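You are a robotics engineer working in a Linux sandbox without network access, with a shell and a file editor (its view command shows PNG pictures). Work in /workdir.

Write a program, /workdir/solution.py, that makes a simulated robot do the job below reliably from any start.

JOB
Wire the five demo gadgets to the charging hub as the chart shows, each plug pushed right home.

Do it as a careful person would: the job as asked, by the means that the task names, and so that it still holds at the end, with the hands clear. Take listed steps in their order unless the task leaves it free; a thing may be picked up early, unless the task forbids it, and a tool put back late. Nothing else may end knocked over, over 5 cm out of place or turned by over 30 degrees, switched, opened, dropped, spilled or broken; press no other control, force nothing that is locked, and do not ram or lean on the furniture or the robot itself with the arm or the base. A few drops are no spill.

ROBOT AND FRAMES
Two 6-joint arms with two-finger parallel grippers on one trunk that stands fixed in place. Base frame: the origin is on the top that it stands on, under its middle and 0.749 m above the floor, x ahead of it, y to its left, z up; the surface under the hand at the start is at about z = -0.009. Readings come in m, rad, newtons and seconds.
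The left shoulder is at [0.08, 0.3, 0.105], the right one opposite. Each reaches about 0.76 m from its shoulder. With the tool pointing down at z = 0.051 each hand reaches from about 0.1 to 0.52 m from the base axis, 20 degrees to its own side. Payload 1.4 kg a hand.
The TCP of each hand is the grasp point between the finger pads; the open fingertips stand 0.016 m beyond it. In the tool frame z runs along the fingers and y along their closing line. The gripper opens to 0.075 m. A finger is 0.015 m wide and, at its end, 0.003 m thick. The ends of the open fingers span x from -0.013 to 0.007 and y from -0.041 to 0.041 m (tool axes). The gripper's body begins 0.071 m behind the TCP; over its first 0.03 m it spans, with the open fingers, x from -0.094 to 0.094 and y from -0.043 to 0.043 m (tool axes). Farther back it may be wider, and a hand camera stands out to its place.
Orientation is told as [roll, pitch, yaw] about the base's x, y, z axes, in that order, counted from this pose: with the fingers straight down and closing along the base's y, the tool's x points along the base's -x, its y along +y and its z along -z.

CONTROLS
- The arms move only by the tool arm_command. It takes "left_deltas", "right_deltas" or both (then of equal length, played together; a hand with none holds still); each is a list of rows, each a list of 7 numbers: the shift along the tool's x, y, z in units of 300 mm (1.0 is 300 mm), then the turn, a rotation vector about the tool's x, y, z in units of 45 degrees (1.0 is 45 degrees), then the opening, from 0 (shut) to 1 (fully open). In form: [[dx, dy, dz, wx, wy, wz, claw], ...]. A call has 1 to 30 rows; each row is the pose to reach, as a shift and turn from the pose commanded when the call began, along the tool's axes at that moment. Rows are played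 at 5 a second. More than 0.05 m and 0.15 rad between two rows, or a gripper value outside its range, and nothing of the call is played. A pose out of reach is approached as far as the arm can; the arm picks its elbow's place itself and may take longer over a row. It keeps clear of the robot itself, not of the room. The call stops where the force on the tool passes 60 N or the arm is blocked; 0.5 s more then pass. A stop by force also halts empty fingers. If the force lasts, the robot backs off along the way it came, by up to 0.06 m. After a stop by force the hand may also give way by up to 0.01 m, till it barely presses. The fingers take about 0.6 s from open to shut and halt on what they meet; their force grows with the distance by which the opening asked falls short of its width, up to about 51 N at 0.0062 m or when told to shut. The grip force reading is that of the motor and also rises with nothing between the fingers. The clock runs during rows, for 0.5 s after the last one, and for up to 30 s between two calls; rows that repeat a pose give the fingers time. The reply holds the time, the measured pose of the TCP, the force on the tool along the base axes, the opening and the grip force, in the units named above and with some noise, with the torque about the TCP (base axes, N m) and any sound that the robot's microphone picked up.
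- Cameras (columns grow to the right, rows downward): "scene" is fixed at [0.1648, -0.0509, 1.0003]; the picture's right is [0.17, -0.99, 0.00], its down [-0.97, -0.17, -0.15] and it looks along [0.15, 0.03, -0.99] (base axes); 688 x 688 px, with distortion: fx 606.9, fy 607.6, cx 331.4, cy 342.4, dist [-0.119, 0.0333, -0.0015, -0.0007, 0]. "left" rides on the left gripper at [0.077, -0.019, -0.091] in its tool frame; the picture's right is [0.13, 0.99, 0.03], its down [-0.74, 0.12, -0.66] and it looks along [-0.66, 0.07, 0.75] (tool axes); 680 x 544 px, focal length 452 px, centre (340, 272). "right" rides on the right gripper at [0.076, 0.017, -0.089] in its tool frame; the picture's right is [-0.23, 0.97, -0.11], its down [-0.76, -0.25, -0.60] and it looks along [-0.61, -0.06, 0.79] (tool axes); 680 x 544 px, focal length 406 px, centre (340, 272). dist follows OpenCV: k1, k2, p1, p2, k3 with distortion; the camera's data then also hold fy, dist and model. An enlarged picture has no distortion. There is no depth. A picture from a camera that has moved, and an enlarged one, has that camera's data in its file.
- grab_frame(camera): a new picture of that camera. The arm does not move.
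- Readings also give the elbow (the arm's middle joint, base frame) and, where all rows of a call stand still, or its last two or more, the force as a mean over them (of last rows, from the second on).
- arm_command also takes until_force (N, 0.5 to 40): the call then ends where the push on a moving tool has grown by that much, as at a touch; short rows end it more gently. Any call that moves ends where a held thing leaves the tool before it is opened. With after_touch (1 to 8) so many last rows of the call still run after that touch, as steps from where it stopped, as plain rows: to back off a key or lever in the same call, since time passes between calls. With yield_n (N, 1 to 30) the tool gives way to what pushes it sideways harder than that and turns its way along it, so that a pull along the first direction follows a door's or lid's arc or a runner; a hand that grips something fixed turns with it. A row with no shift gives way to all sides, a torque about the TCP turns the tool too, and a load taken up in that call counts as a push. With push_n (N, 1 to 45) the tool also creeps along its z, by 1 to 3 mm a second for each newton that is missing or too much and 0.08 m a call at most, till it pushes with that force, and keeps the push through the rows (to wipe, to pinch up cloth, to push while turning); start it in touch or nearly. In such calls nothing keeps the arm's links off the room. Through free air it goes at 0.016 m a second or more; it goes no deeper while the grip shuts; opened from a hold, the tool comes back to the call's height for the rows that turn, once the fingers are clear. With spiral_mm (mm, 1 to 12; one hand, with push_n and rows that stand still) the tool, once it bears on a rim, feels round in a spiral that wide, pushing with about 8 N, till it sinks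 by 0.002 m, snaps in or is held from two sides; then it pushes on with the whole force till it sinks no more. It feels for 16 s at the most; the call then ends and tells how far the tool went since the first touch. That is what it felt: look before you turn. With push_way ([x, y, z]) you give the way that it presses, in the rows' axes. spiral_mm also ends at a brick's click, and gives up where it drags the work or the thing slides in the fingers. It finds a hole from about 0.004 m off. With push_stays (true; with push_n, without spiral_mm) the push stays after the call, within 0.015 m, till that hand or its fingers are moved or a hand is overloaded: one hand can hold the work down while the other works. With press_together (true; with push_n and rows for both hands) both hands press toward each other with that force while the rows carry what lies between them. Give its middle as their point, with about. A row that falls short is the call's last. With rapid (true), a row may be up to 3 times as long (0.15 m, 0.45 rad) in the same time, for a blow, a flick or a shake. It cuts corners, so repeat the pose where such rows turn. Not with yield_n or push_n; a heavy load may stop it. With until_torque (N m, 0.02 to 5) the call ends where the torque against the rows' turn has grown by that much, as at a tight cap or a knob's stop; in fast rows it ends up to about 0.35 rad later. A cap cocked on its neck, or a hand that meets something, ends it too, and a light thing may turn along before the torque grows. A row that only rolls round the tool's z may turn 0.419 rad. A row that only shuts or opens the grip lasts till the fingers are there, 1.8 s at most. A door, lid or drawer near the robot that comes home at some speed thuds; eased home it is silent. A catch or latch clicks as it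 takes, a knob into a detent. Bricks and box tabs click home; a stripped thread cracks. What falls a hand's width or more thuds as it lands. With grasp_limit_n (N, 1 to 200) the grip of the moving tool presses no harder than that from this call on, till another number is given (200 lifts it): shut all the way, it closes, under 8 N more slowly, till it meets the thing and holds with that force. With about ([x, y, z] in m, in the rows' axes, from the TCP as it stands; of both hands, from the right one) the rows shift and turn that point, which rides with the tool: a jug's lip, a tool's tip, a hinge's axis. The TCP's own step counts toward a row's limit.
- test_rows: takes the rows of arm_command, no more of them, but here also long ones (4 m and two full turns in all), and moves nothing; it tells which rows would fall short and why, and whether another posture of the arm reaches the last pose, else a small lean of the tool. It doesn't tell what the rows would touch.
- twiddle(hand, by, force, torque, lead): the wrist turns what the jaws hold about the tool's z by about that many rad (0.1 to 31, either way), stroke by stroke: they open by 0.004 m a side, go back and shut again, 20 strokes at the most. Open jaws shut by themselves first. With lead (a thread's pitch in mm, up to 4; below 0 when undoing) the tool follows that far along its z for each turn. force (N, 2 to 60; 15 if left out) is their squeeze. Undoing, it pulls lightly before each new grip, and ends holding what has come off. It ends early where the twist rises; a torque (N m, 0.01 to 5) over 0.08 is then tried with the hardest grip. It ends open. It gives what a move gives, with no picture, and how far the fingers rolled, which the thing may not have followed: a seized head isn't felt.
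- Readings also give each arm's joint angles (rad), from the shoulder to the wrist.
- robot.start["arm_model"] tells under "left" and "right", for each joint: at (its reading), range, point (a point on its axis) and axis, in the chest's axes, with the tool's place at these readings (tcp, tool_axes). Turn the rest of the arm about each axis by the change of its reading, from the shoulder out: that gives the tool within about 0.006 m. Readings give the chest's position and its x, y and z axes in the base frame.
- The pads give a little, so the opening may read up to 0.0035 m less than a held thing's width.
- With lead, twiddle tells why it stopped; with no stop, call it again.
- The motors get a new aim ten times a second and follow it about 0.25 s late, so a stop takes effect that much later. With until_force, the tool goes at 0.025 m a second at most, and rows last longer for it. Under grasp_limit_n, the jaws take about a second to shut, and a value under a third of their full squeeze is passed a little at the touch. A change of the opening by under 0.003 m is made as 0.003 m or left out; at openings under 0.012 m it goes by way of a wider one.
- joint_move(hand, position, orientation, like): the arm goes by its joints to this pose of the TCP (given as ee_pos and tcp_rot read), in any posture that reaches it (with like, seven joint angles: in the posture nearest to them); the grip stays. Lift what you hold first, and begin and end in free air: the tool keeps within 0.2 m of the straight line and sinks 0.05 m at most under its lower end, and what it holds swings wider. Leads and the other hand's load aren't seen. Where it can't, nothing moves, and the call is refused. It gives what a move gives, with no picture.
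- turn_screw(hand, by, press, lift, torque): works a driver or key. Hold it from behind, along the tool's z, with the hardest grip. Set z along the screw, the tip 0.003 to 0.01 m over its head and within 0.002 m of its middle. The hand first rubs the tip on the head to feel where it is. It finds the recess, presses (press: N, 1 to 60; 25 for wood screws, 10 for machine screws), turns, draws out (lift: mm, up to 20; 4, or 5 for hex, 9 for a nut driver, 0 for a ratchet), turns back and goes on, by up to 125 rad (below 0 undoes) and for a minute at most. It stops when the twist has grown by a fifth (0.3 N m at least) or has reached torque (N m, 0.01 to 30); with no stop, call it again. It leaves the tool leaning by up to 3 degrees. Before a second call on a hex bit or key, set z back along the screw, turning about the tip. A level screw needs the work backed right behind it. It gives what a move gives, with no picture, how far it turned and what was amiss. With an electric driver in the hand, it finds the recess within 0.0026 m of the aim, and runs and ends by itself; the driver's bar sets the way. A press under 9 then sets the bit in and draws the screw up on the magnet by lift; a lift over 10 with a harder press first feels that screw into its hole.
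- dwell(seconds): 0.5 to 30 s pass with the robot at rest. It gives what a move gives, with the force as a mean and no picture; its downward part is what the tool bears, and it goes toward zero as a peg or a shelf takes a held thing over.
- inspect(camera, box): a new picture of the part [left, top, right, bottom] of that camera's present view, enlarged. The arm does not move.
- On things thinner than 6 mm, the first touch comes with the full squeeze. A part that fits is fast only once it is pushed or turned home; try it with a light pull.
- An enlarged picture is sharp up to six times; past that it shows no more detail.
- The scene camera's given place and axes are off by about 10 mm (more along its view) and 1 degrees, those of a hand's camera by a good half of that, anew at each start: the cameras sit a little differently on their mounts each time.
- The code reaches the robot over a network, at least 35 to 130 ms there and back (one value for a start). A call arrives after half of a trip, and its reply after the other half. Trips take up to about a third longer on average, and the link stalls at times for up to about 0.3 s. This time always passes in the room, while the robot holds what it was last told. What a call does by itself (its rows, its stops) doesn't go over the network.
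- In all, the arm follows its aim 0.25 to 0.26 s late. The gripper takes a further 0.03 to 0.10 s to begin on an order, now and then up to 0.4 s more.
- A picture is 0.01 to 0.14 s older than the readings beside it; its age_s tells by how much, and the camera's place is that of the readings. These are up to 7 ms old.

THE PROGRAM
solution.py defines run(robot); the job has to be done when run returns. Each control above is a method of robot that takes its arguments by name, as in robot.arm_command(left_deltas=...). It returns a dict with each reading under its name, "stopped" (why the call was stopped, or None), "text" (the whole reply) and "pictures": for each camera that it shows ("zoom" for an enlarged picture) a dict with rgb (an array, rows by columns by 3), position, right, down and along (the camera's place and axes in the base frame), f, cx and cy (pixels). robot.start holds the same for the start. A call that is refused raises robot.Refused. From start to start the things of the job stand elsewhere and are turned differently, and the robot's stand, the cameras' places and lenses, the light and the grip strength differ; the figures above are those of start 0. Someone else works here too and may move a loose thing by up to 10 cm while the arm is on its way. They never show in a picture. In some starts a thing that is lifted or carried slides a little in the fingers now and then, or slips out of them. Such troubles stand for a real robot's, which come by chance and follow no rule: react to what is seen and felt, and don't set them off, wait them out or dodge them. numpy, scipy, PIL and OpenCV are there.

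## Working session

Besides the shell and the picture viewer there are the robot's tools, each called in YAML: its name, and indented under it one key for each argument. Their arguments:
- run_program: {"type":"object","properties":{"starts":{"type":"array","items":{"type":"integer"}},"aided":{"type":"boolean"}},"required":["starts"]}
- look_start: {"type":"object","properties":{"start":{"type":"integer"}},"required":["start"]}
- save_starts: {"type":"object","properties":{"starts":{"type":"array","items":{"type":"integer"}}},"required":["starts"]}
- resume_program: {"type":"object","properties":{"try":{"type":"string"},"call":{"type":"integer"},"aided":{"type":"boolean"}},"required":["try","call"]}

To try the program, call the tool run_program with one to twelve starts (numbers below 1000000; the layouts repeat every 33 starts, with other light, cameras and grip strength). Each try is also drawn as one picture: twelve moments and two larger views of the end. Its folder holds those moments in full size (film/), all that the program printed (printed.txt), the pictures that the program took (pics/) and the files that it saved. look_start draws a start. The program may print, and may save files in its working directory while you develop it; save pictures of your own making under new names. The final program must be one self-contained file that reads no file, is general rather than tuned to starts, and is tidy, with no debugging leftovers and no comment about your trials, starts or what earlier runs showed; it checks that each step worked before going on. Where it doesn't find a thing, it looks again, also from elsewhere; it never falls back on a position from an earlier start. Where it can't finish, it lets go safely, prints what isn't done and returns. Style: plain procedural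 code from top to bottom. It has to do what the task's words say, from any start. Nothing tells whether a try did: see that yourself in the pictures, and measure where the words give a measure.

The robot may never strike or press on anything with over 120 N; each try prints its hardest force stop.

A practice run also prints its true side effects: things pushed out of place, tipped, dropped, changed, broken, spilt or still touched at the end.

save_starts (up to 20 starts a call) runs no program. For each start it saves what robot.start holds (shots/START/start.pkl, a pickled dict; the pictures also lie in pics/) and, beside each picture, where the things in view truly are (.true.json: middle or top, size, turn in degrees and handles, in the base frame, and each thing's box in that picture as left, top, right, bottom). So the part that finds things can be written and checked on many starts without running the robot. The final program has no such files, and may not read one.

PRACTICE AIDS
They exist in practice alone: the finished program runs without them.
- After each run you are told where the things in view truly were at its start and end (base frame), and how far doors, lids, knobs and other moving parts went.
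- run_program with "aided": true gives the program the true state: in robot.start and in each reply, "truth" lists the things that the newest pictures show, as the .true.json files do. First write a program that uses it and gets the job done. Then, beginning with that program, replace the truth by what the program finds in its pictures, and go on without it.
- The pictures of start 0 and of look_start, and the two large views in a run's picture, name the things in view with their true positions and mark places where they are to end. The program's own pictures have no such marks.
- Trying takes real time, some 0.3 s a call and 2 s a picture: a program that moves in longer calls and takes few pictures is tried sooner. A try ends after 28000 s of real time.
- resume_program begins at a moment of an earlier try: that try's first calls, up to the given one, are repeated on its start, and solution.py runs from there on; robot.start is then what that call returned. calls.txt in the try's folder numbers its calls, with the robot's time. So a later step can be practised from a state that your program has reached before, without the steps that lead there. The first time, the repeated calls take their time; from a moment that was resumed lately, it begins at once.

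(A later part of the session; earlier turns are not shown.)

```bash
cd /workdir && cat src/h_motion.py src/h_true.py && ls runs | tail -20
```

```text
# ---------------------------------------------------------------- moving about

def obstacles(world, arm):
    """Boxes to keep the hand out of, each a pose with its lowest and highest corner."""
    base = UP * world["table"], np.diag([1.0, arm["side"], 1.0])
    boxes = [(base, *box) for box in STAND_BOXES]
    if "rig" in world:
        rig = world["rig"]
        frame, half = (rig["origin"], rig["axes"]), 2.6 * rig["pitch"]
        boxes += [(frame, *box) for box in RIG_BOXES + [([0, -half, -1], [0.06, half, HUB_HEIGHT])]]
        for job in world["jobs"]:
            if job["done"]:
                boxes.append((frame, job["socket"] - [0.04, 0.008, 1], job["socket"] + [0, 0.008, 0.005]))
    return boxes


def clearance(world, arm, poses, gap):
    """For each pose, the least distance between the hand and the obstacles."""
    p, R = map(np.array, zip(*poses))
    eye = arm["camera"]["position"] + arm["camera shift"] - 0.012 * arm["camera"]["along"]
    finger = FINGER_BALLS + [0, gap / 2, 0, 0]
    balls = np.vstack([finger, finger * [1, -1, 1, 1], HAND_BALLS, np.r_[eye, 0.018], np.r_[arm["wrist"], 0.04]])
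    centres = p[:, None] + balls[:, :3] @ R.transpose(0, 2, 1)
    wrist = centres[:, -1:]
    motor, forearm = wrist + 0.065 * outward(arm, wrist) + 0.02 * UP, wrist - 0.08 * outward(arm, wrist) + 0.08 * UP
    centres, radii = np.hstack([centres, motor, forearm]), np.r_[balls[:, 3], 0.045, 0.04]
    least = np.full(len(p), np.inf)
    for (origin, axes), low, high in obstacles(world, arm):
        local = (centres - origin) @ axes
        beyond = np.maximum(low - local, local - high)
        distance = np.linalg.norm(np.maximum(beyond, 0), axis=2) + np.minimum(beyond.max(2), 0)
        least = np.minimum(least, (distance - radii).min(1))
    return least


def raised(pose, height=CARRY_HEIGHT):
    return np.maximum(pose[0], [-np.inf, -np.inf, height]), pose[1]


def outward(arm, point):
    return unit((point - arm["base"]) * [1, 1, 0])


def routes(world, arm, goal, height=CARRY_HEIGHT):
    """Ways that rise, cross to above the goal and come down; the one that keeps the hand clearest first."""
    start, end = raised(arm["aim"], height), raised(goal, height)
    middle = np.array([0.26, 0.1 * arm["side"], 0.0])
    inward = [(p + np.clip(middle - p, -0.06, 0.06) * [1, 1, 0], R) for p, R in (start, end)]
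    ways = []
    for stops in ([], inward[:1], inward[1:], inward, [(p + 0.04 * UP, R) for p, R in inward]):
        points = [start] + stops + [end]
        poses = [pose for a, b in zip(points, points[1:]) for pose in swing(arm, a, b, 0.035)]
        if min(joint_margin(arm, *pose) for pose in poses) > 0 or not stops:
            tight = np.maximum(0.03 - clearance(world, arm, poses, arm["gap"]), 0)
            ways.append((tight.max() + 0.002 * len(stops), poses))
    if min(r[0] for r in ways) > 0.028: print("TIGHT ROUTE", mm([r[0] for r in ways]))  # DEV
    ways.sort(key=lambda way: way[0])
    return [line(arm["aim"], start, 0.025) + across + line(end, goal, 0.02)
            for tight, across in ways if tight <= max(ways[0][0], 0.028)]


def within_reach(world, arm, pose):
    """Whether the robot lets the hand go to the pose, even a little lower and nearer to itself."""
    goal = pose[0] - 0.012 * outward(arm, pose[0]) - [0.006, 0, 0.01], pose[1]
    return any(can_follow(arm, way) for way in routes(world, arm, goal))


def get_clear(world, arm):
    """Take a short step in whichever way the robot allows, when the arm is too near its body to go on."""
    p, R = arm["aim"]
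    steps = [(p + 0.035 * turn(UP * way * DEG) @ outward(arm, p) + rise * UP, turn(UP * swivel) @ R)
             for rise in (0.025, 0.005) for swivel in (0, 0.3, -0.3) for way in (0, 50, -50, 100, -100)]
    room = np.minimum(clearance(world, arm, [(p, R)] + steps, arm["gap"]), 0.005)
    for step, after in zip(steps, room[1:]):
        if after >= room[0] and can_follow(arm, line((p, R), step, 0.045)):
            return move(arm, *step, 0.045)


def travel(world, arm, goal, opening=None, height=CARRY_HEIGHT):
    """Go to the goal by the first route that the robot allows. False if the hand didn't get there."""
    for _ in range(3):
        ways = routes(world, arm, goal, height)
        way = next((way for way in ways if can_follow(arm, way)), None)
        if way or can_follow(arm, ways[0][:len(ways[0]) // 2]) or not get_clear(world, arm):
            return play(arm, way or ways[0], opening)
        print("GOT CLEAR")  # DEV
    return False


def park(world, arm):
    """Take the hand out to its own side, clear of the table and of the view from above."""
    goal = np.array([0.17, 0.5 * arm["side"], 0.15]), attitude(0.5 * arm["side"], 0.2)
    for height in (CARRY_HEIGHT, 0.13, 0.16):
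        if np.linalg.norm(arm["p"] - goal[0]) > 0.03:
            travel(world, arm, goal, height=height)
            if np.linalg.norm(arm["p"] - goal[0]) > 0.015:
                print("PARK OFF", mm(arm["p"] - goal[0]))  # DEV
                arm["aim"] = arm["p"], arm["R"]


def place_of(arm, point):
    return arm["p"] + arm["R"] @ point


def close_in(arm, pose, opening):
    """Come to just over a grasp, allowing for how far the hand hangs under its aim."""
    move(arm, pose[0] + UP * (0.02 + max(arm["aim"][0][2] - arm["p"][2], 0)), pose[1], 0.012, opening)


def lower(arm, pose, beyond):
    """Let the fingertips down to this pose and so much beyond, or until something stops them."""
    goal = pose[0] + pose[1] @ FINGER_HEEL - beyond * UP
    p = arm["aim"][0] + (arm["aim"][1] - pose[1]) @ FINGER_HEEL
    log = []  # DEV
    for count in range(16):
        error = goal - place_of(arm, FINGER_HEEL)
        over_it = count > 1 or np.linalg.norm(error[:2]) < max(0.002, -error[2] - 0.014)
        p = p + error * [0.8, 0.8, 0] + UP * over_it * np.clip(0.6 * error[2], -0.006, -0.003)
        move(arm, p, pose[1], 0.005)
        height = (place_of(arm, FINGER_HEEL) - goal)[2]
        log.append(mm(place_of(arm, FINGER_HEEL) - goal))  # DEV
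        stalled = over_it and count > 0 and height > -error[2] - 0.0007
        if height < 0 or arm["p"][2] - p[2] > (0.007 if stalled else 0.019):
            break
    print("  lower", log[0], [x[2] for x in log], log[-1], mm(arm["p"][2] - p[2]))  # DEV


def wound_up(arm, pose, point, force):
    """The aim that winds up the joints' springs so that a point of the tool, held at this pose, pushes with this force."""
    q = joint_angles(arm, *pose)
    if q is None:
        return pose
    places = np.array([chain(tool_pose(arm, q + change), (point, np.eye(3)))[0] for change in 1e-5 * np.eye(8, 7)])
    levers = (places[:7] - places[7]) / 1e-5
    low, high = arm["range"].T
    return tool_pose(arm, np.clip(q + levers @ force / JOINT_STIFFNESS, low + 0.02, high - 0.02))


def through(poses):
    return [pose for start, end in zip(poses, poses[1:]) for pose in line(start, end, 0.025)]


def poke(arm, pose, tip, way):
    """Back off, run in to the pose and lean on what is there. Returns how far the tip ends from its place."""
    p, R = pose[0] + arm["lag"], pose[1]
    run_in = [(p - way * back * MM, R) for back in (16, 16, 10, 5, 2, 0)]
    play(arm, through([arm["aim"]] + run_in + [wound_up(arm, (p, R), tip, force * way) for force in (1, 2)]))
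    error = place_of(arm, tip) - pose[0] - R @ tip
    arm["lag"] = arm["lag"] - 0.55 * np.clip(error - way * (error @ way), -0.004, 0.004)
    return error
# ---------------------------------------------------------------- truing up the arms

def vivid_points(image, places):
    """The places of a picture's strongly coloured pixels, and their hues as points on a circle."""
    hue, saturation = hue_and_saturation(cv2.GaussianBlur(image, (0, 0), 0.7))
    vivid = saturation > 0.4
    return places[vivid], 0.06 * np.column_stack([np.cos(hue[vivid] * DEG), np.sin(hue[vivid] * DEG)])


def on_table(eye, sights, height):
    return eye + sights * (height - eye[2]) / np.minimum(sights[:, 2:], -0.05)


def joint_errors(rig, tiles, views):
    """Match the leads in the hands' pictures (a list for each arm) to the leads as seen from above.

    Returns the errors of the arms' joint readings and the pose that corrects the camera above.
    """
    def among_leads(points):
        u, v, _ = ((points - rig["origin"]) @ rig["axes"]).T
        return (u < 0.02) & (np.abs(v) < 0.33) & (points[:, 0] > 0.1)

    points, hues = vivid_points(mosaic(tiles, TABLE_MAP), TABLE_MAP)
    tree, above, seen = KDTree(np.c_[points[:, :2], hues]), tiles[0]["position"], []
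    for k, (arm, pictures) in enumerate(views):
        for picture in pictures:
            pixels, hues = vivid_points(picture["rgb"], np.indices(picture["rgb"].shape[1::-1]).T)
            sights = rays(picture, pixels)
            use = np.flatnonzero(among_leads(on_table(picture["position"], sights, 0)) & (sights[:, 2] < -0.5))
            use = use[::len(use) // 300 + 1]
            seen.append((k, arm, picture, sights[use], hues[use]))

    def misfit(x, reach):
        errors, (table, swivel), shift = np.split(x * CALIBRATION_SPREAD, [14, 16])
        misses = []
        for k, arm, picture, sights, hues in seen:
            hand = picture["p"], picture["R"]
            p, R = chain(offset_pose(arm, hand, errors[7 * k:7 * k + 7]), inverse(hand))
            eye = p + R @ picture["position"]
            places = (on_table(eye, sights @ R.T, table) * [1, 1, 0] - shift) @ turn(UP * swivel)
            places = on_table(above, places - above, 0)[:, :2]
            apart = np.linalg.norm(places - points[tree.query(np.c_[places, hues])[1], :2], axis=1)
            misses.append(apart * -sights[:, 2] * 0.3 / (eye[2] - table))
        return np.r_[0.15 * np.sqrt(np.log1p((np.concatenate(misses) / reach) ** 2)) * (reach / 0.002) ** 0.5, x]

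    x = np.zeros(len(CALIBRATION_SPREAD))
    for reach in (0.02, 0.008, 0.003):
        x = optimize.least_squares(lambda x: misfit(x - 10, reach), x + 10, diff_step=reach, max_nfev=15).x - 10
    print("calibration", dg((x * CALIBRATION_SPREAD)[:14]), mm((x * CALIBRATION_SPREAD)[14:]), np.mean(misfit(x, 0.002)[:-19] < 0.125).round(2))  # DEV
    errors, (_, swivel), shift = np.split(x * CALIBRATION_SPREAD, [14, 16])
    return errors.reshape(2, 7), (shift, turn(UP * swivel))


def table_views(world, arm):
    """Pictures of the table from the hand, in several postures."""
    pictures = []
    for x, y, heading, tilt in VIEWPOINTS:
        pose = np.array([x, y * arm["side"], 0.14]), attitude(heading * DEG * arm["side"], tilt * DEG)
        if clearance(world, arm, [pose], FULL_OPENING)[0] > 0.035 and travel(world, arm, pose, FULL_OPENING):
            pictures.append(look(arm))
    park(world, arm)
    return pictures


def true_up(arm, errors):
    """From now on, allow for these errors of the joint readings in all of the arm's poses."""
    arm["aim"] = offset_pose(arm, arm["aim"], errors)
    arm["p"], arm["R"] = offset_pose(arm, (arm["p"], arm["R"]), errors)
    arm["range"] = arm["range"] + errors[:, None]
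    arm["errors"] = errors
035_start32
035_start5
035_start7
036_start2
037_start5
038_start32
039_start24
040_start33
040_start35
040_start38
040_start44
040_start47
040_start50
040_start51
040_start57
040_start58
040_start60
040_start61
040_start65
041_start50
```

```bash
cd /workdir && cat src/j_plan.py
```

```text
# ---------------------------------------------------------------- keeping track of the plugs

def plug_size(world, kind):
    return PLUG_SIZE[kind] * world["scale"][kind]


def note_scale(world, kind, scale, spread):
    """Weigh a new measure of a kind of plug's scale against what is known of it."""
    world["scale weight"][kind] += spread ** -2
    world["scale"][kind] += (scale - world["scale"][kind]) * spread ** -2 / world["scale weight"][kind]


def socket_place(world, job):
    return world["rig"]["origin"] + world["rig"]["axes"] @ job["socket"]


def in_rig(world, points):
    return (points - world["rig"]["origin"]) @ world["rig"]["axes"]


def other_end(world, job):
    return next(other for other in world["jobs"] if other["lead"] == job["lead"] and other is not job)


def other_arm(world, arm):
    return next(other for other in world["arms"] if other is not arm)


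def note_failure(job, way):
    job["misses"].append((job["plug"]["centre"], way))


def failures(job, centre, way=None):
    """How often the job's plug, lying here, has failed in this way or in any."""
    return sum(way in (tried, None) and np.linalg.norm(place - centre) < 0.025 for place, tried in job["misses"])


def lying(world, centre, heading):
    return np.r_[centre[:2], world["table"] + 0.004], turn(UP * heading)


def doubt(world, job, plug):
    """How ill this plug, or None for a hidden one, suits the job."""
    if plug is None:
        return 2.6
    if job["done"]:
        return np.linalg.norm((plug["centre"] - socket_place(world, job))[:2]) / 0.012 - 1
    misfit = abs(plug["width"] - plug_size(world, job["kind"])[1]) / 0.005
    strayed = np.linalg.norm(plug["centre"] - job["plug"]["centre"]) / 0.15 if job["plug"] else 0
    misfit = min(misfit, 0.7) * np.interp(plug["score"], [1.35, 1.6], [0.2, 1])
    return misfit + min(strayed, 0.25) + 2.5 * (1.75 - plug["score"]) + 0.9 * failures(job, plug["centre"], "not there")


def pair_doubt(world, ends, pair):
    """The doubt of a lead's two plugs, less for each whose cord is seen to run to the other."""
    joined = sum(np.linalg.norm(a["cord"][-1] - b["centre"]) < 0.02 for a, b in (pair, pair[::-1]) if a and b)
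    return doubt(world, ends[0], pair[0]) + doubt(world, ends[1], pair[1]) - 0.4 * joined


def note_plugs(world, layers, eye):
    """Add the plugs in these table maps to those seen of each lead, and give each job its own."""
    for lead, (plugs, own) in enumerate(zip(world["plugs"], layers)):
        others, known = np.clip(layers.sum(0) - own, 0, 1), [plug for plug in plugs if plug["score"] > 1.4]
        plugs += [new for new in find_plugs(own, others, eye)[:4]
                  if all(np.linalg.norm(new["centre"] - plug["centre"]) > 0.08 for plug in known)]
        ends = [job for job in world["jobs"] if job["lead"] == lead]
        pairs = [(a, b) for a in plugs + [None] for b in plugs + [None]
                 if not a or not b or np.linalg.norm(a["centre"] - b["centre"]) > 0.025]
        pair = min(pairs, key=lambda pair: pair_doubt(world, ends, pair))
        if not any(pair):
            cord = longest_cord(world["layers"][lead], world["layers"].sum(0) - world["layers"][lead])
            if len(cord) > 20:
                pair = min(itertools.permutations((hidden_plug(cord), None)), key=lambda pair: pair_doubt(world, ends, pair))
        for job, plug, other in zip(ends, pair, pair[::-1]):
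            job["plug"] = hidden_plug(other["cord"][::-1]) if not plug and other and len(other["cord"]) > 15 else plug


def seated_share(world, job, tiles):
    """How much of a plug's body shows, from above, at the job's socket."""
    area = patch(socket_place(world, job), world["rig"]["heading"], np.arange(-80, 41), np.arange(-60, 61))
    mask = colour_masks(mosaic(tiles, area), [world["hues"][job["lead"]]])[0]
    return cv2.blur(mask, (8, 22))[60:74, 52:69].max()


def look_from_above(world):
    """Find the leads and their plugs as they lie now, and check those that are plugged in."""
    for arm in world["arms"]:
        park(world, arm)
    area = TABLE_MAP[::10, 30:-30:10]
    area = area[in_rig(world, area)[..., 0] < 0.1]
    tiles = take_tiles(world, area, 0.8 * MM)
    popped = any("pop" in arm["heard"] for arm in world["arms"])
    for job in world["jobs"]:
        if job["done"] and seated_share(world, job, tiles) < 0.8: print("SEAT", job["name"], seated_share(world, job, tiles), popped)  # DEV
        job["done"] = job["done"] and seated_share(world, job, tiles) > (0.6 if popped else 0.3)
    for arm in world["arms"]:
        arm["heard"] = ""
    world["layers"], world["plugs"] = lead_layers(tiles, world["rig"], world["hues"]), [[] for _ in world["hues"]]
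    note_plugs(world, world["layers"], tiles[0]["position"])
    dump("table", dict({k: v for k, v in world.items() if k not in ("robot", "arms", "view", "layers")}, tiles=tiles, hands=[dict({k: v for k, v in a.items() if k not in ("robot", "camera")}, mount=dict(a["camera"], rgb=None)) for a in world["arms"]], truth=dict(world["robot"].truth)))  # DEV


def look_with_hands(world):
    """Search the table with the hands' cameras, for plugs that can't be seen from above."""
    for arm in world["arms"]:
        for picture in table_views(world, arm):
            note_plugs(world, lead_layers([picture], world["rig"], world["hues"]), picture["position"])


# ---------------------------------------------------------------- choosing the next step

def clutter(world, job, pose, behind, ahead, aside):
    """Share of the table round a place that other leads cover, finished ones twice; the distances are in mm."""
    area = patch(pose[0], heading_of(pose[1][:, 0]), np.arange(-behind, ahead + 1, 2), np.arange(-aside, aside + 1, 2))
    leads = [*range(len(world["layers"])), *finished_leads(world)]
    return sum(read_map(world["layers"][lead], area).mean() for lead in leads if lead != job["lead"])


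def lies_under(world, job, lead, first=0):
    """Whether that lead lies across the job's cord, from this point of the cord on."""
    cord = job["plug"]["cord"][first:]
    points = np.linspace(cord[:-1], cord[1:], 5, endpoint=False).reshape(-1, 3)
    across = np.tile(np.cross(UP, np.diff(cord, axis=0)), (5, 1)) * 0.3
    own = np.max([read_map(world["layers"][job["lead"]], points + side * across) for side in (-1, 0, 1)], 0)
    return np.sum((own < 0.5) & (read_map(world["layers"][lead], points) > 0.5)) > 1


def its_turn(world, job):
    """A lead's hub end goes in first, unless it has to be drawn far out, gadget end ahead."""
    other = other_end(world, job)
    if other["done"] or other["turns"] >= MOST_TURNS:
        return True
    hub, gadget = (job, other) if job["kind"] == "large" else (other, job)
    if hub["plug"] and gadget["plug"] and abs(gadget["socket"][1]) > FAR_ASIDE:
        ahead = in_rig(world, gadget["plug"]["centre"]) - in_rig(world, hub["plug"]["centre"])
        return job is (gadget if ahead[1] * gadget["socket"][1] > 0 else hub)
    return job is hub


def finished_leads(world):
    return {job["lead"] for job in world["jobs"] if job["done"] and other_end(world, job)["done"]}


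def span(world, lead):
    """How far right and left a lead's two sockets are."""
    return sorted(job["socket"][1] for job in world["jobs"] if job["lead"] == lead)


def link_cost(world, lead, other):
    """Two leads that hang linked pull at each other the more, the farther apart their sockets are."""
    (low, high), (other_low, other_high) = span(world, lead), span(world, other)
    return 0.7 + max(other_low - high, low - other_high, 0) / 0.04


def fence_cost(world, job, point):
    """The cost of lifting the job's plug from here through the loops of finished leads."""
    behind = patch(point, world["rig"]["heading"], np.arange(-140, 0), [-8, 0, 8])
    return sum(link_cost(world, job["lead"], lead) for lead in finished_leads(world)
               if np.median(read_map(world["layers"][lead], behind).max(0)) > 0.5)


def hemmed_in(world, job):
    """Whether the plug lies in a loop, or so near the sockets that leads plugged in there would bury it."""
    if not job["plug"] or job["turns"] > 3:
        return False
    u, v, _ = in_rig(world, job["plug"]["centre"])
    return (u > -0.055 and abs(v) < 0.28) or fence_cost(world, job, job["plug"]["centre"]) > 1


def burying_cost(world, job):
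    """The cost of beginning a lead whose loop would come to lie on other plugs at the side of the hub."""
    outer = max(span(world, job["lead"]), key=abs)
    if abs(outer) < FAR_ASIDE or other_end(world, job)["done"]:
        return 0
    loose = [in_rig(world, end["plug"]["centre"]) for end in world["jobs"]
             if end["lead"] != job["lead"] and end["plug"] and not end["done"]]
    return (0, 2.5, 3.5)[min(sum(u > -0.15 and v * np.sign(outer) > 0.1 for u, v, _ in loose), 2)]


def awkwardness(world, job):
    """Low for a plug that can be taken now without linking two leads, burying one or hanging a cord over a free port."""
    plug, other = job["plug"], other_end(world, job)
    if plug is None:
        return 20 + job["turns"]
    if not its_turn(world, job):
        return -3.2
    cost = 8 * clutter(world, job, lying(world, plug["centre"], plug["heading"]), 24, 16, 10) - other["done"]
    cost += burying_cost(world, job) + (-1.5 if 0 < job["turns"] < 4 else 0.3 * job["turns"])
    low, high = span(world, job["lead"])
    for end in world["jobs"]:
        if end["lead"] == job["lead"] or end["lead"] in finished_leads(world):
            continue
        if end["kind"] == "large" and lies_under(world, job, end["lead"]):
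            cost += link_cost(world, job["lead"], end["lead"])
        if end["kind"] == "large" and job["kind"] != "large" and not end["done"]:
            cost += np.interp(end["socket"][1], [low - 0.07, low, high, high + 0.01], [0, 1.5, 1.5, 0])
            cost += 2 * (abs(end["socket"][1] - job["socket"][1]) < 0.025)
    u, v, _ = in_rig(world, plug["cord"]).T
    cost += np.interp(np.min(np.maximum(np.abs(v) - 0.12, 0) - u), [-0.01, 0.01, 0.2], [-1.5, 0, 2])
    loose = [in_rig(world, end["plug"]["centre"]) for end in (job, other) if end["plug"] and not end["done"]]
    return cost - 1.5 * any(u > -0.1 and abs(v) < 0.13 for u, v, _ in loose) - 3 * hemmed_in(world, job)


def grip_pose(kind, tilt, reverse=False):
    """The hand's pose on a plug, in the plug's frame."""
    R = attitude(np.pi * reverse, tilt)
    return np.array([HEEL_BEHIND[kind] * (2 * reverse - 1), 0, -PLUG_SIZE[kind][2] / 2]) - R @ FINGER_HEEL, R


def nose_grip(kind, reverse):
    """The hand's pose on the front of a plug that stands on edge, with the rest of its body left for the other hand."""
    R = attitude(np.pi * reverse, 40 * DEG * reverse)
    return np.array([(0.0275 if reverse else 0.0155) - HEEL_BEHIND[kind], 0, -PLUG_SIZE[kind][1] / 2]) - R @ FINGER_HEEL, R


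def hover_pose(pose):
    """From here the hand's camera sees what the hand is about to take."""
    return pose[0] + 0.045 * UP, pose[1] @ turn([0, 10 * DEG, 0])


def strain(world, arm, pose):
    """How near a grasp comes to the joints' limits and to obstacles; infinite if it can't be made."""
    poses = [pose, hover_pose(pose), raised(pose), raised(hover_pose(pose))]
    margin = min(joint_margin(arm, *each) for each in poses)
    if margin < 0.1:
        return np.inf
    room = np.min(clearance(world, arm, poses, 0.022) - [0.002, 0.008, 0.015, 0.015])
    return np.inf if room < 0 else 3 * max(0.35 - margin, 0) + 80 * max(0.012 - room, 0)


def plugging_grips(world, job):
    """The arms and grips that can bring the job's plug to its socket, each with a cost."""
    rig, grips = world["rig"], []
    for arm in world["arms"]:
        for rank, tilt in enumerate(PLUGGING_TILTS[job["kind"]]):
            grip = grip_pose(job["kind"], tilt * DEG)
            poses = [chain((socket_place(world, job) + rig["axes"] @ offset, rig["axes"]), grip)
                     for offset in ([0.02, 0, 0.02], [-0.06, -0.03 * arm["side"], 0.02])]
            margin = min(joint_margin(arm, *pose) for pose in poses + [raised(poses[1])])
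            grips.append((margin, 0.3 * (rank > 0) + 3 * max(0.45 - margin, 0), arm, grip))
    least = min(0.2, max(grip[0] for grip in grips))
    return [grip[1:] for grip in grips if grip[0] >= least]


def on_edge(world, job):
    """Whether the plug stands on a narrow side, by its width from above and by what the hands have found."""
    plug = job["plug"]
    narrow = plug["width"] < 0.8 * plug_size(world, job["kind"])[1]
    return job["kind"] != "round" and failures(job, plug["centre"], "on edge") + narrow > failures(job, plug["centre"], "flat")


def lifting_grips(world, job):
    """The plugging grips or, for a plug on edge, those of the other hand, which will hand it over.

    The better giver is the one on the side to which the cord bends: it turns that bend away from the taker's camera.
    """
    grips, plug = plugging_grips(world, job), job["plug"]
    if not on_edge(world, job):
        return grips
    bend = (plug["cord"][:12][-1] - plug["centre"]) @ turn(UP * plug["heading"])[:, 1]
    givers = [other_arm(world, arm) for arm in world["arms"] if any(arm is taker for _, taker, _ in grips)]
    return [(0.3 * reverse + 0.7 * (bend * arm["side"] < -0.012), arm, nose_grip(job["kind"], reverse))
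            for arm in givers for reverse in (False, True)]


def cord_reaches(world, job, point, used):
    """Whether the cord, less this much of it, reaches from its other end to the point."""
    other = other_end(world, job)
    anchor = socket_place(world, other) - 0.05 * world["rig"]["axes"][:, 0]
    return not other["done"] or np.linalg.norm(point - anchor) < CORD_REACH - used


def cord_pull(world, job, centre):
    """The heading to which its stiff cord turns a plug that is laid here, and a cost for slack or twist in the cord."""
    rig, plug, other = world["rig"], job["plug"], other_end(world, job)
    if not other["done"]:
        way = centre - plug["cord"][:21][-1]
        return heading_of(way), 8 * max(0.11 - np.linalg.norm(way), 0)
    tail = socket_place(world, other) - 0.035 * rig["axes"][:, 0]
    (u, v, _), side = (centre - tail) @ rig["axes"], (plug["centre"] - tail) @ rig["axes"][:, 1]
    corner = (CORD_ROUND_CORNER ** 2 - u * u - v * v) / (2 * (CORD_ROUND_CORNER + u))
    twist = 20 * min(abs(side), 0.06) * (side * v < 0)
    return rig["heading"] + np.arctan2(v, u + corner), 6 * max(0.16 - np.hypot(u, v), 0) + twist


def laying_places(world, job):
    """Poses in which the plug could be laid down for a better grip, each with a cost, the cheapest first."""
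    rig, plug, anchored, places = world["rig"], job["plug"], other_end(world, job)["done"], []
    for centre in patch(rig["origin"], rig["heading"], np.arange(-75, -230, -25), np.arange(-275, 276, 25)).reshape(-1, 3):
        natural, cost = cord_pull(world, job, centre)
        cost += 3 * np.linalg.norm(centre - plug["centre"]) + 0.4 * failures(job, centre) + fence_cost(world, job, centre)
        cost += 1.5 * max(abs(wrap(natural - plug["heading"])) - 1.7, 0)
        for heading in rig["heading"] + np.arange(-120, 121, 20) * DEG:
            pose, bend = lying(world, centre, heading), abs(wrap(heading - natural))
            if centre[0] > 0.13 and bend < 1.4 and cord_reaches(world, job, pose[0] - 0.035 * pose[1][:, 0], 0.025):
                crowded = 15 * clutter(world, job, pose, 30, 26, 20) + 3 * clutter(world, job, pose, 130, -30, 16)
                places.append((cost + crowded + max(1.2 * (bend - 0.25) if anchored else 0.7 * (bend - 0.45), 0), pose))
    places.sort(key=lambda place: place[0])
    grips = lifting_grips(world, job)
    limit = 0.8 + min(cost for cost, _, _ in grips)

    def handy(p, R):
        return any(all(cost + strain(world, arm, chain((p, R @ turn(UP * off)), grip)) < limit for off in (-0.3, 0.3))
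                   for cost, arm, grip in grips)

    if not its_turn(world, job):
        return [(cost, pose) for cost, pose in places if in_rig(world, pose[0])[0] < -0.09]
    chosen = []
    for cost, (p, R) in itertools.islice((place for place in places if handy(*place[1])), 120):
        # A cord that is fast at its other end turns the plug part of the way back.
        further = np.clip(0.7 * wrap(heading_of(R[:, 0]) - plug["heading"]), -0.6, 0.6) * anchored
        chosen.append((cost, (p, turn(UP * further) @ R)))
    return chosen + [(3 + cost, pose) for cost, pose in places[::3] if np.linalg.norm(pose[0] - plug["centre"]) > 0.06]


def tugging_places(world, job, spot, length):
    """Poses to which the cord, held so far from the plug, could be drawn to free it; with costs, the cheapest first."""
    centre, places = job["plug"]["centre"], []
    for angle, distance in itertools.product(np.arange(-80, 81, 20) * DEG, (0.04, 0.07, 0.11, 0.16)):
        heading = heading_of(centre - spot[0]) + angle
        landing, end = (lying(world, centre - far * turn(UP * heading)[:, 0], heading) for far in (distance, distance + length))
        u, v, _ = in_rig(world, landing[0])
        astray = max(u + 0.08, 0) + max(0.15 - landing[0][0], 0) + max(abs(v) - 0.22, 0)
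        if end[0][0] > 0.08 and abs(in_rig(world, end[0])[1]) < 0.3 and cord_reaches(world, job, end[0], length - 0.03):
            cost = 0.3 * abs(angle) + 2 * distance + 20 * astray + 12 * clutter(world, job, landing, 40, 20, 16)
            places.append((cost + 1.5 * fence_cost(world, job, landing[0]), (end[0], spot[1])))
    return sorted(places, key=lambda place: place[0])


def laying_pose(world, arm, places, grip):
    """The first of the places that the hand reaches with this grip: its cost and the hand's pose."""
    poses = ((cost, chain(place, grip)) for cost, place in places)
    return next((choice for choice in poses if strain(world, arm, choice[1]) < 0.7), (np.inf, None))


def meeting(world, job, giver, grip):
    """The other hand's step of taking the plug from the giver, who holds it flat in the air; None if they can't meet."""
    rig, side, taker, steps = world["rig"], giver["side"], other_arm(world, giver), []
    taking = next(each for _, arm, each in plugging_grips(world, job) if arm is taker)
    centres = patch(rig["origin"] + MEETING_HEIGHT * UP, rig["heading"], [-80, -120, -160], np.arange(-150, 151, 50))
    for centre, heading, roll in itertools.product(centres.reshape(-1, 3), (0, 25, 50, 75), (0, 15)):
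        spot = centre, turn(UP * side * heading * DEG) @ turn([side * roll * DEG, 0, 0])
        offer = chain((centre, spot[1] @ turn([-side * 90 * DEG, 0, 0])), grip)
        cost = strain(world, giver, offer) + strain(world, taker, chain(spot, taking))
        if cost < np.inf and cord_reaches(world, job, centre - 0.035 * spot[1][:, 0], 0):
            steps.append({"action": "take over", "arm": taker, "grip": taking, "spot": spot, "offer": offer,
                          "cost": cost + 2 * np.linalg.norm(centre - job["plug"]["centre"]) - 0.01 * roll})
    steps.sort(key=lambda step: step["cost"])
    return next((step for step in steps[:8] if within_reach(world, giver, step["offer"])
                 and within_reach(world, taker, chain(step["spot"], taking))), None)


def holds_on(world, job):
    """Where the lead can be gripped to move the job's plug: each a cost, the action, the spot and how far off it is."""
    other, cord = other_end(world, job), job["plug"]["cord"]
    for end, cost, action, length in ((job, 0, "shift", 0), (other, 1.5, "drag", LEAD_LENGTH)):
        if not end["done"] and end["plug"] and end["plug"]["score"]:
            pose = lying(world, end["plug"]["centre"], end["plug"]["heading"])
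            yield cost + 25 * clutter(world, job, pose, 24, 16, 9) + fence_cost(world, job, pose[0]), action, pose, length
    for k in range(3, min(len(cord) - 2, 55), 3):
        spot = lying(world, cord[k], heading_of(cord[k - 2] - cord[k + 2]))
        if read_map(world["layers"][job["lead"]], cord[k - 1:k + 2]).mean() > 0.4:
            cost = 1.3 + 0.03 * k + 15 * clutter(world, job, spot, 10, 10, 9) + fence_cost(world, job, spot[0])
            cost += 1.5 * sum(lies_under(world, job, lead, k) for lead in finished_leads(world))
            yield cost + 30 * max(0.13 - spot[0][0], 0), "tug", spot, 0.02 + 0.005 * k


def ways_to_take(world, job):
    """Each way to take the job's plug: its cost, the action, the arm, the grip, where it grips and how far down the cord."""
    for cost, action, (p, R), length in holds_on(world, job):
        if action == "shift" and its_turn(world, job):
            for extra, arm, grip in lifting_grips(world, job):
                yield cost + extra, "hand over" if on_edge(world, job) else "plug in", arm, grip, (p, R), 0
        kind = other_end(world, job)["kind"] if action == "drag" else job["kind"]
        for tilt, reverse, roll in itertools.product((0, 20, 38), (False, True), (0, 12, -12, 21, -21)):
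            # Rolled over, the hand may close with one finger above a cord or a wide plug.
            extra = 1 + 0.1 * reverse + 0.006 * tilt + 0.03 * abs(roll) + 2.5 * (abs(roll) > 12 and kind == "large")
            extra += (2 * (tilt > 20) + 0.07 * abs(roll)) * (action == "tug")
            for arm in world["arms"]:
                yield cost + extra, action, arm, grip_pose(kind, tilt * DEG, reverse), (p, R @ turn([roll * DEG, 0, 0])), length


def plan_step(world, job):
    """The best way to take the plug: straight to its socket, or to a better place by its body or its cord."""
    best, places = {"cost": np.inf}, {}
    for cost, action, arm, grip, spot, length in sorted(ways_to_take(world, job), key=lambda way: way[0]):
        if cost >= best["cost"]:
            break
        step, poses = {"action": action, "arm": arm, "grip": grip, "spot": spot}, [chain(spot, grip)]
        cost += strain(world, arm, poses[0]) + 0.8 * failures(job, job["plug"]["centre"], action + arm["name"])
        if action == "hand over" and cost < best["cost"]:
            step["next"] = meeting(world, job, arm, grip)
            cost += 0 if step["next"] else np.inf
        elif action != "plug in" and cost < best["cost"]:
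            if length not in places:
                places[length] = tugging_places(world, job, spot, length) if length else laying_places(world, job)
            extra, step["lay"] = laying_pose(world, arm, places[length], grip)
            cost, poses = cost + 0.6 * extra, poses + [step["lay"]]
        if cost < best["cost"] and all(within_reach(world, arm, pose) for pose in poses):
            best = dict(step, cost=cost)
    return best if best["cost"] < np.inf else None
```

```bash
cd /workdir && cat dev/t18.py && cat dev/ed.py && cat lg.sh && cat dev/brief.py && python3 dev/t18.py 2>&1 | tail -30
```

```text
exec(open('/workdir/dev/env.py').read())
import re
COL=['yellow','red','green','blue','purple']; R=[]
for run in sys.argv[1:]:
    if not P(run,'table'): continue
    w=ld(P(run,'table')[-1]); T=w['truth']
    if not all(j['done'] for j in w['jobs']): continue
    log=open(f'runs/{run}/out.txt').read()
    pts={j['name']:np.array(T['%s %s plug'%(COL[j['lead']],j['kind'])]['centre'])[:2] for j in w['jobs']}
    kinds=['large','small','round']; ax=w['rig']['axes'][:2,:2]
    X=np.array([[j['kind']==k for k in kinds]+[(pts[j['name']]@ax)[1]] for j in w['jobs']],float); y=np.array([(pts[j['name']]@ax)[0] for j in w['jobs']])*1000
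    c=optimize.least_squares(lambda c:X@c-y,np.linalg.lstsq(X,y,rcond=None)[0],loss='soft_l1',f_scale=0.3).x
    for j,e in zip(w['jobs'],y-X@c):
        b=log[:log.rindex('RESULT '+j['name']+' True')]; line=b[b.rindex('push home'):].split('\n')[0]
        steps=re.findall(r'\(\d+ ([-\d.]+) ',line); d=float(steps[-1])
        R.append((j['kind'],d-plug_size(w,j['kind'])[4]*1000,e,len(steps),run,COL[j['lead']]))
for k in ('large','small','round'):
    r=np.array([x[1:4] for x in R if x[0]==k]); print(k,len(r),'reading pct',np.percentile(r[:,0],[2,5,10,25,50,75,90]).round(1),'truth pct',np.percentile(r[:,1],[2,5,10,50,90]).round(1),'corr',np.corrcoef(r[:,0],r[:,1])[0,1].round(2))
    print('  ',*['%.1f/%.1f/%d'%tuple(x) for x in r[np.argsort(r[:,0])][:22]]); print('  worst truth',*['%.1f/%.1f/%d'%tuple(x) for x in r[np.argsort(r[:,1])][:10]])
K,J,H,A,L=('/workdir/src/'+x+'.py' for x in ('k_act','j_plan','h_motion','a_head','l_run'))
def rep(f,a,b):
    s=open(f).read(); assert s.count(a)==1,(s.count(a),a); open(f,'w').write(s.replace(a,b))
def redef(f,name,new):
    s=open(f).read(); i=s.index('def '+name+'('); j=s.find('\n\n\n',i); j=len(s) if j<0 else j
    open(f,'w').write(s[:i]+new.strip('\n')+s[j:]+('\n' if j==len(s) else ''))
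#!/bin/bash
# lg.sh RUN_startN [exclude-regex]
sed -n '/JOB/,$p' runs/$1/out.txt | grep -v -E "^\[[0-9 ]+\] +(${2:-XXXX})" | sed -E 's/^\[([0-9]+) [0-9]+\] +/\1 /; s/RESULT.* (True|False)/=> \1/' | cut -c1-${3:-220}
"""brief.py RUN.. : one token per step"""
import re,sys,subprocess
for run in sys.argv[1:]:
    out=subprocess.run(['python3','/workdir/dev/sum.py',run],capture_output=True,text=True).stdout.splitlines()[1:]
    s=''; last=None
    for l in out:
        w=l.split(); name=w[1][0]+w[2][0].upper()
        ev=[x for x in w[5:-1] if not re.match(r'h-?\d|\||HOME|spot0.[67]|refit0.[56]',x)]
        ev=[re.sub(r'MISSED\d+','m',x) for x in ev]; n=sum(x=='|' for x in w)
        s+=(f' | {w[0]} {name}' if name!=last else '')+f' {w[3][0]}{w[4][0]}'+('('+','.join(ev)+')' if ev else '')+('+' if w[-1]=='T' else ''); last=name
    print(run[4:],s)
Traceback (most recent call last):
  File "/workdir/dev/t18.py", line 18, in <module>
    r=np.array([x[1:4] for x in R if x[0]==k]); print(k,len(r),'reading pct',np.percentile(r[:,0],[2,5,10,25,50,75,90]).round(1),'truth pct',np.percentile(r[:,1],[2,5,10,50,90]).round(1),'corr',np.corrcoef(r[:,0],r[:,1])[0,1].round(2))
                                                                                           ~^^^^^
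IndexError: too many indices for array: array is 1-dimensional, but 2 were indexed
```

```bash
cd /workdir && python3 dev/t18.py $(ls runs | grep -E '^(040|035|034|033)_') 2>&1 | tail -30; python3 dev/brief.py 040_start65 040_start57 040_start38 040_start47 040_start51
```

```text
large 145 reading pct [-0.9 -0.7 -0.2  0.   0.2  0.5  0.7] truth pct [-1.4 -0.6 -0.4  0.   0.4] corr 0.54
   -2.2/-2.3/8 -1.3/-1.7/2 -1.3/-1.2/2 -0.9/-0.6/2 -0.9/-1.4/4 -0.8/-0.1/4 -0.8/-0.5/4 -0.7/-0.2/4 -0.6/-0.4/4 -0.6/-0.1/2 -0.6/-1.0/2 -0.5/-0.1/4 -0.5/-1.0/4 -0.4/-0.1/4 -0.2/0.2/4 -0.2/0.2/4 -0.2/-0.4/4 -0.2/0.1/4 -0.2/-0.1/4 -0.2/-0.4/4 -0.1/-0.2/6 -0.1/0.0/4
  worst truth -2.2/-2.3/8 -1.3/-1.7/2 0.1/-1.4/4 -0.9/-1.4/4 -1.3/-1.2/2 -0.6/-1.0/2 -0.5/-1.0/4 -0.9/-0.6/2 -0.8/-0.5/4 0.4/-0.5/4
small 87 reading pct [-0.8 -0.6 -0.5 -0.3 -0.1  0.1  0.2] truth pct [-0.7 -0.4 -0.4 -0.   0.3] corr 0.42
   -2.2/-0.4/6 -0.9/-0.5/4 -0.7/-0.3/4 -0.7/0.0/4 -0.7/-0.2/4 -0.6/-1.2/2 -0.6/-0.8/4 -0.6/-0.0/4 -0.5/0.2/4 -0.5/0.0/4 -0.4/-0.1/2 -0.4/-0.1/6 -0.4/-0.1/4 -0.4/-0.0/4 -0.4/-0.0/6 -0.3/-0.0/4 -0.3/-0.1/4 -0.3/-0.1/6 -0.3/0.1/4 -0.3/0.0/4 -0.3/-0.2/4 -0.3/-0.4/2
  worst truth -0.6/-1.2/2 -0.6/-0.8/4 0.0/-0.7/2 -0.9/-0.5/4 -0.3/-0.4/2 -2.2/-0.4/6 -0.2/-0.4/2 0.0/-0.4/2 -0.2/-0.4/4 -0.3/-0.4/2
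round 58 reading pct [-0.1  0.1  0.3  0.4  0.6  0.8  1. ] truth pct [-0.4 -0.4 -0.3 -0.   0.3] corr 0.21
   -0.3/-0.4/2 -0.1/-0.4/6 0.1/-0.2/4 0.1/0.2/8 0.2/-0.5/6 0.3/0.2/6 0.3/-0.2/2 0.3/-0.2/6 0.3/-0.2/6 0.3/0.2/4 0.3/0.2/8 0.4/0.1/6 0.4/0.4/2 0.4/0.4/6 0.4/-0.1/6 0.4/0.2/2 0.4/-0.2/2 0.5/-0.2/6 0.5/0.1/6 0.5/-0.0/6 0.5/-0.2/4 0.5/0.2/6
  worst truth 0.2/-0.5/6 -0.1/-0.4/6 0.7/-0.4/4 1.1/-0.4/6 -0.3/-0.4/2 0.6/-0.4/2 0.8/-0.3/6 0.3/-0.2/6 0.7/-0.2/4 0.5/-0.2/6
start65  | 81 yL sl | 139 yR sl | 169 gL pr+ | 211 gR pl(noclose)+ | 261 rL sl | 298 yL sl pl+ | 369 yR pl(noclose)+ | 411 rL pr(nosock,nosock,noclose,m,nosock,nosock,noclose)+ | 490 rS pl(TIGHT,STOPPED,STOPPED,TIGHT,TIGHT,TIGHT) pl(TIGHT,STOPPED,STOPPED,TIGHT,TIGHT,TIGHT,TIGHT) pl(TIGHT,STOPPED,STOPPED,TIGHT,TIGHT,TIGHT,TIGHT,TIGHT) pl(TIGHT,STOPPED,STOPPED,TIGHT,TIGHT,TIGHT,TIGHT,TIGHT) pl(TIGHT,STOPPED,STOPPED,TIGHT,TIGHT,TIGHT) pl(TIGHT,STOPPED,STOPPED,TIGHT,TIGHT,TIGHT) pl(TIGHT,STOPPED,STOPPED,TIGHT,TIGHT,TIGHT) pl(TIGHT,STOPPED,STOPPED,TIGHT,TIGHT,TIGHT,TIGHT,TIGHT) | 836 bL pr+ | 881 bS pl+ | 920 rS pl(TIGHT,STOPPED,STOPPED,TIGHT,TIGHT,TIGHT,TIGHT,TIGHT) pl(TIGHT,STOPPED,STOPPED,TIGHT,TIGHT,TIGHT) pl(TIGHT,STOPPED,nosock,TIGHT,nosock,noclose)+ | 1060 pS sl sl sr pr+ | 1218 pL pr+
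start57  | 86 gL sl(gap-7.9) | 114 pL sl | 147 pS sl | 177 gL pr+ | 216 pS pr+ | 252 pL pr+ | 292 bL pr+ | 343 bS sr pl+ | 426 gR sl sl pr(nosock) pr(poor,STOPPED) sl pr(poor,TIGHT,poor,TIGHT,poor,nosock,poor,nosock,TIGHT,poor) pr(refit0.36,poor,poor,poor,nosock,poor,nosock,poor) pr sl sr sl pr+ | 984 yL pr(m)+ | 1048 yR pl(noclose)+ | 1089 rL pr(nosock,nosock,nosock,m,nosock,nosock,nosock,nosock)+ | 1175 rS pl+
start38  | 91 yR tr(STOPPED) sr | 153 gR sr | 185 bL pr+ | 224 gL pr+ | 267 bS tr tr pl+ | 361 gR sl pr+ | 432 yL pr+ | 491 yR sr sr | 568 rL sr sr sl pr+ | 722 rS sr pl sr pl pl sl sr pl+ | 912 yR pl(noclose)+ | 967 pS sr | 1006 pL tr | 1032 pS pr+ | 1078 pL tr sr pr+
start47  | 88 bL tl | 115 gL pr+ | 159 yR sr | 192 bL pr+ | 232 bS pr+ | 274 gR pr+ | 314 yL sl pl+ | 384 yR pl(noclose)+ | 427 pS sl pr+ | 499 pL pr+ | 543 rL dr pr(nosock,nosock)+ | 613 rS pl+
start51  | 85 gL tr | 110 bL pr+ | 152 yR sl | 184 gL pl+ | 219 bS pr+ | 255 yL pr+ | 290 yR pl+ | 342 gR sl pr(noclose)+ | 411 pS tl sl pr+ | 508 pL pr+ | 559 rL tr pr(nosock,nosock)+ | 625 rS pl+
```

```bash
cd /workdir && grep -n '"misses": \|"turns": ' src/*.py; ./lg.sh 040_start65 'lower|spot|refit|ORDER' 200 | awk '$1>=490 && $1<=590'; ./lg.sh 040_start65 'lower|spot|refit|ORDER' 200 | awk '$1>=1000 && $1<=1060'
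```

```text
src/i_survey.py:114:                         "socket": socket, "plug": None, "done": False, "turns": 0, "misses": []})
490 JOB red small turn 0 ([281 -100] -43 13 1.65) truth ([272 -102 -5] -42 88) ('plug in' 'left' 0.04 [0 -43 0] None)
505 held [-10.4 -0.3 -6.4] [1.5 -43.3 -0.5] 0.47 gap 12 0.999
505 TIGHT ROUTE [43.7 47.4 42.4 44.4 44.4]
508 STOPPED ["(row 16: the arm would meet the robot's body; short by 0.006 m and 0.0"] [259 322 97]
509 lean [-1.4 3.1 1.7] [-0.8 0.1 1.6]
510 held [-10 -0.3 -6.5] [1.5 -43.2 -0.2] 0.45 gap 12 0.997
511 socket [-4.7 -1.6 -2.8] 1.0
512 STOPPED ["(row 1: the arm would meet the robot's body; short by 0.02 m and 0.017"] [259 322 98]
512 sight [-35.1 -2.5 37.9]
512 TIGHT ROUTE [48 31.1 48.4 33.1 34.5]
513 TIGHT ROUTE [53.6 31.1 53.2 33.1 34.5]
514 TIGHT ROUTE [52 31.1 50 33.1 34.5]
526 => False
532 JOB red small turn 1 ([212 -62] -56 12.7 1.67) truth ([204 -63 -6] -56 90) ('plug in' 'left' 0 [0 -43 0] None)
548 held [-9.9 -0.4 -6.8] [-0.2 -42.7 -0.1] 0.45 gap 12 0.996
548 TIGHT ROUTE [57.3 50.7 42.3 44.3 44.3]
551 STOPPED ["(row 15: the arm would meet the robot's body; short by 0.01 m and 0 "] [261 319 92]
552 lean [-1.6 3.4 1.8] [-0.8 0.2 1.7]
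553 held [-10.1 -0.4 -6.7] [0.3 -42.4 0.5] 0.45 gap 12 0.994
554 socket [-5.6 -2.2 -4] 1.0
555 STOPPED ["(row 1: the arm would meet the robot's body; short by 0.016 m and 0.01"] [261 319 91]
555 sight [-32.8 -6.4 33.2]
555 TIGHT ROUTE [48.6 30.6 48 32.6 33.2]
556 TIGHT ROUTE [57.5 30.6 56.5 32.6 33.2]
557 TIGHT ROUTE [54.2 30.6 55.5 32.6 33.2]
558 TIGHT ROUTE [51.5 30.6 52.2 32.6 33.2]
570 => False
576 JOB red small turn 2 ([204 -39] -59 12.7 1.69) truth ([196 -40 -5] -59 90) ('plug in' 'left' 0.8 [0 -43 0] None)
1000 => False
1006 JOB red small turn 10 ([258 -53] -44 12.9 1.68) truth ([250 -55 -5] -45 90) ('plug in' 'left' 0 [0 -43 0] None)
1022 held [-10.8 -0.2 -6.3] [-1.3 -43 -0.3] 0.46 gap 12 0.983
1022 TIGHT ROUTE [48.4 50.2 43.6 45.6 45.6]
1025 STOPPED ["(row 14: the arm would meet the robot's body; short by 0.017 m and 0.0"] [257 313 94]
1026 lean [-0.5 -2.7 0.8] [-0.9 0.9 1.6]
1027 held [-10.8 -0.2 -6.3] [-0.5 -42.7 0.4] 0.41 gap 12 0.983
1028 socket [-4.2 -1.7 -4.5] 0.69
1028 TIGHT ROUTE [30.3 33 33.8 35 34.5]
1031 lean [-1.5 2.6 1.7] [-0.9 1 1.6]
1032 held [-10.5 -0.2 -6.4] [-0.6 -42.9 0.6] 0.4 gap 12 0.983
1033 socket [-3.9 -2.7 -5.5] 0.62
1036 sight [-6.3 2.5 -4.1] [-0.3 0 -1.4] [-0 1 -0.7]
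1037 close [0 -1.7 1.4] 0.6
1039 poke [-0.2 -1.3 -1.1] [-0.5 -0.6 -0.6]
1044 heard: snap
1045 push home (2 3.2 -0.9 1.3) (2 1.4 -0.5 -1.0) (19 7.2 -0.8 2.2) (2 4.5 -0.2 -1.0) (24 8.5 -0.5 2.3) (2 6.4 -0.3 -0.6) 
1048 => True
1060 JOB purple small turn 0 ([98 -89] -70 12.4 1.66) truth ([90 -90 -6] -70 90) ('shift' 'left' 2.04 [0 -20 0] ([198 -59] -5.0))
```

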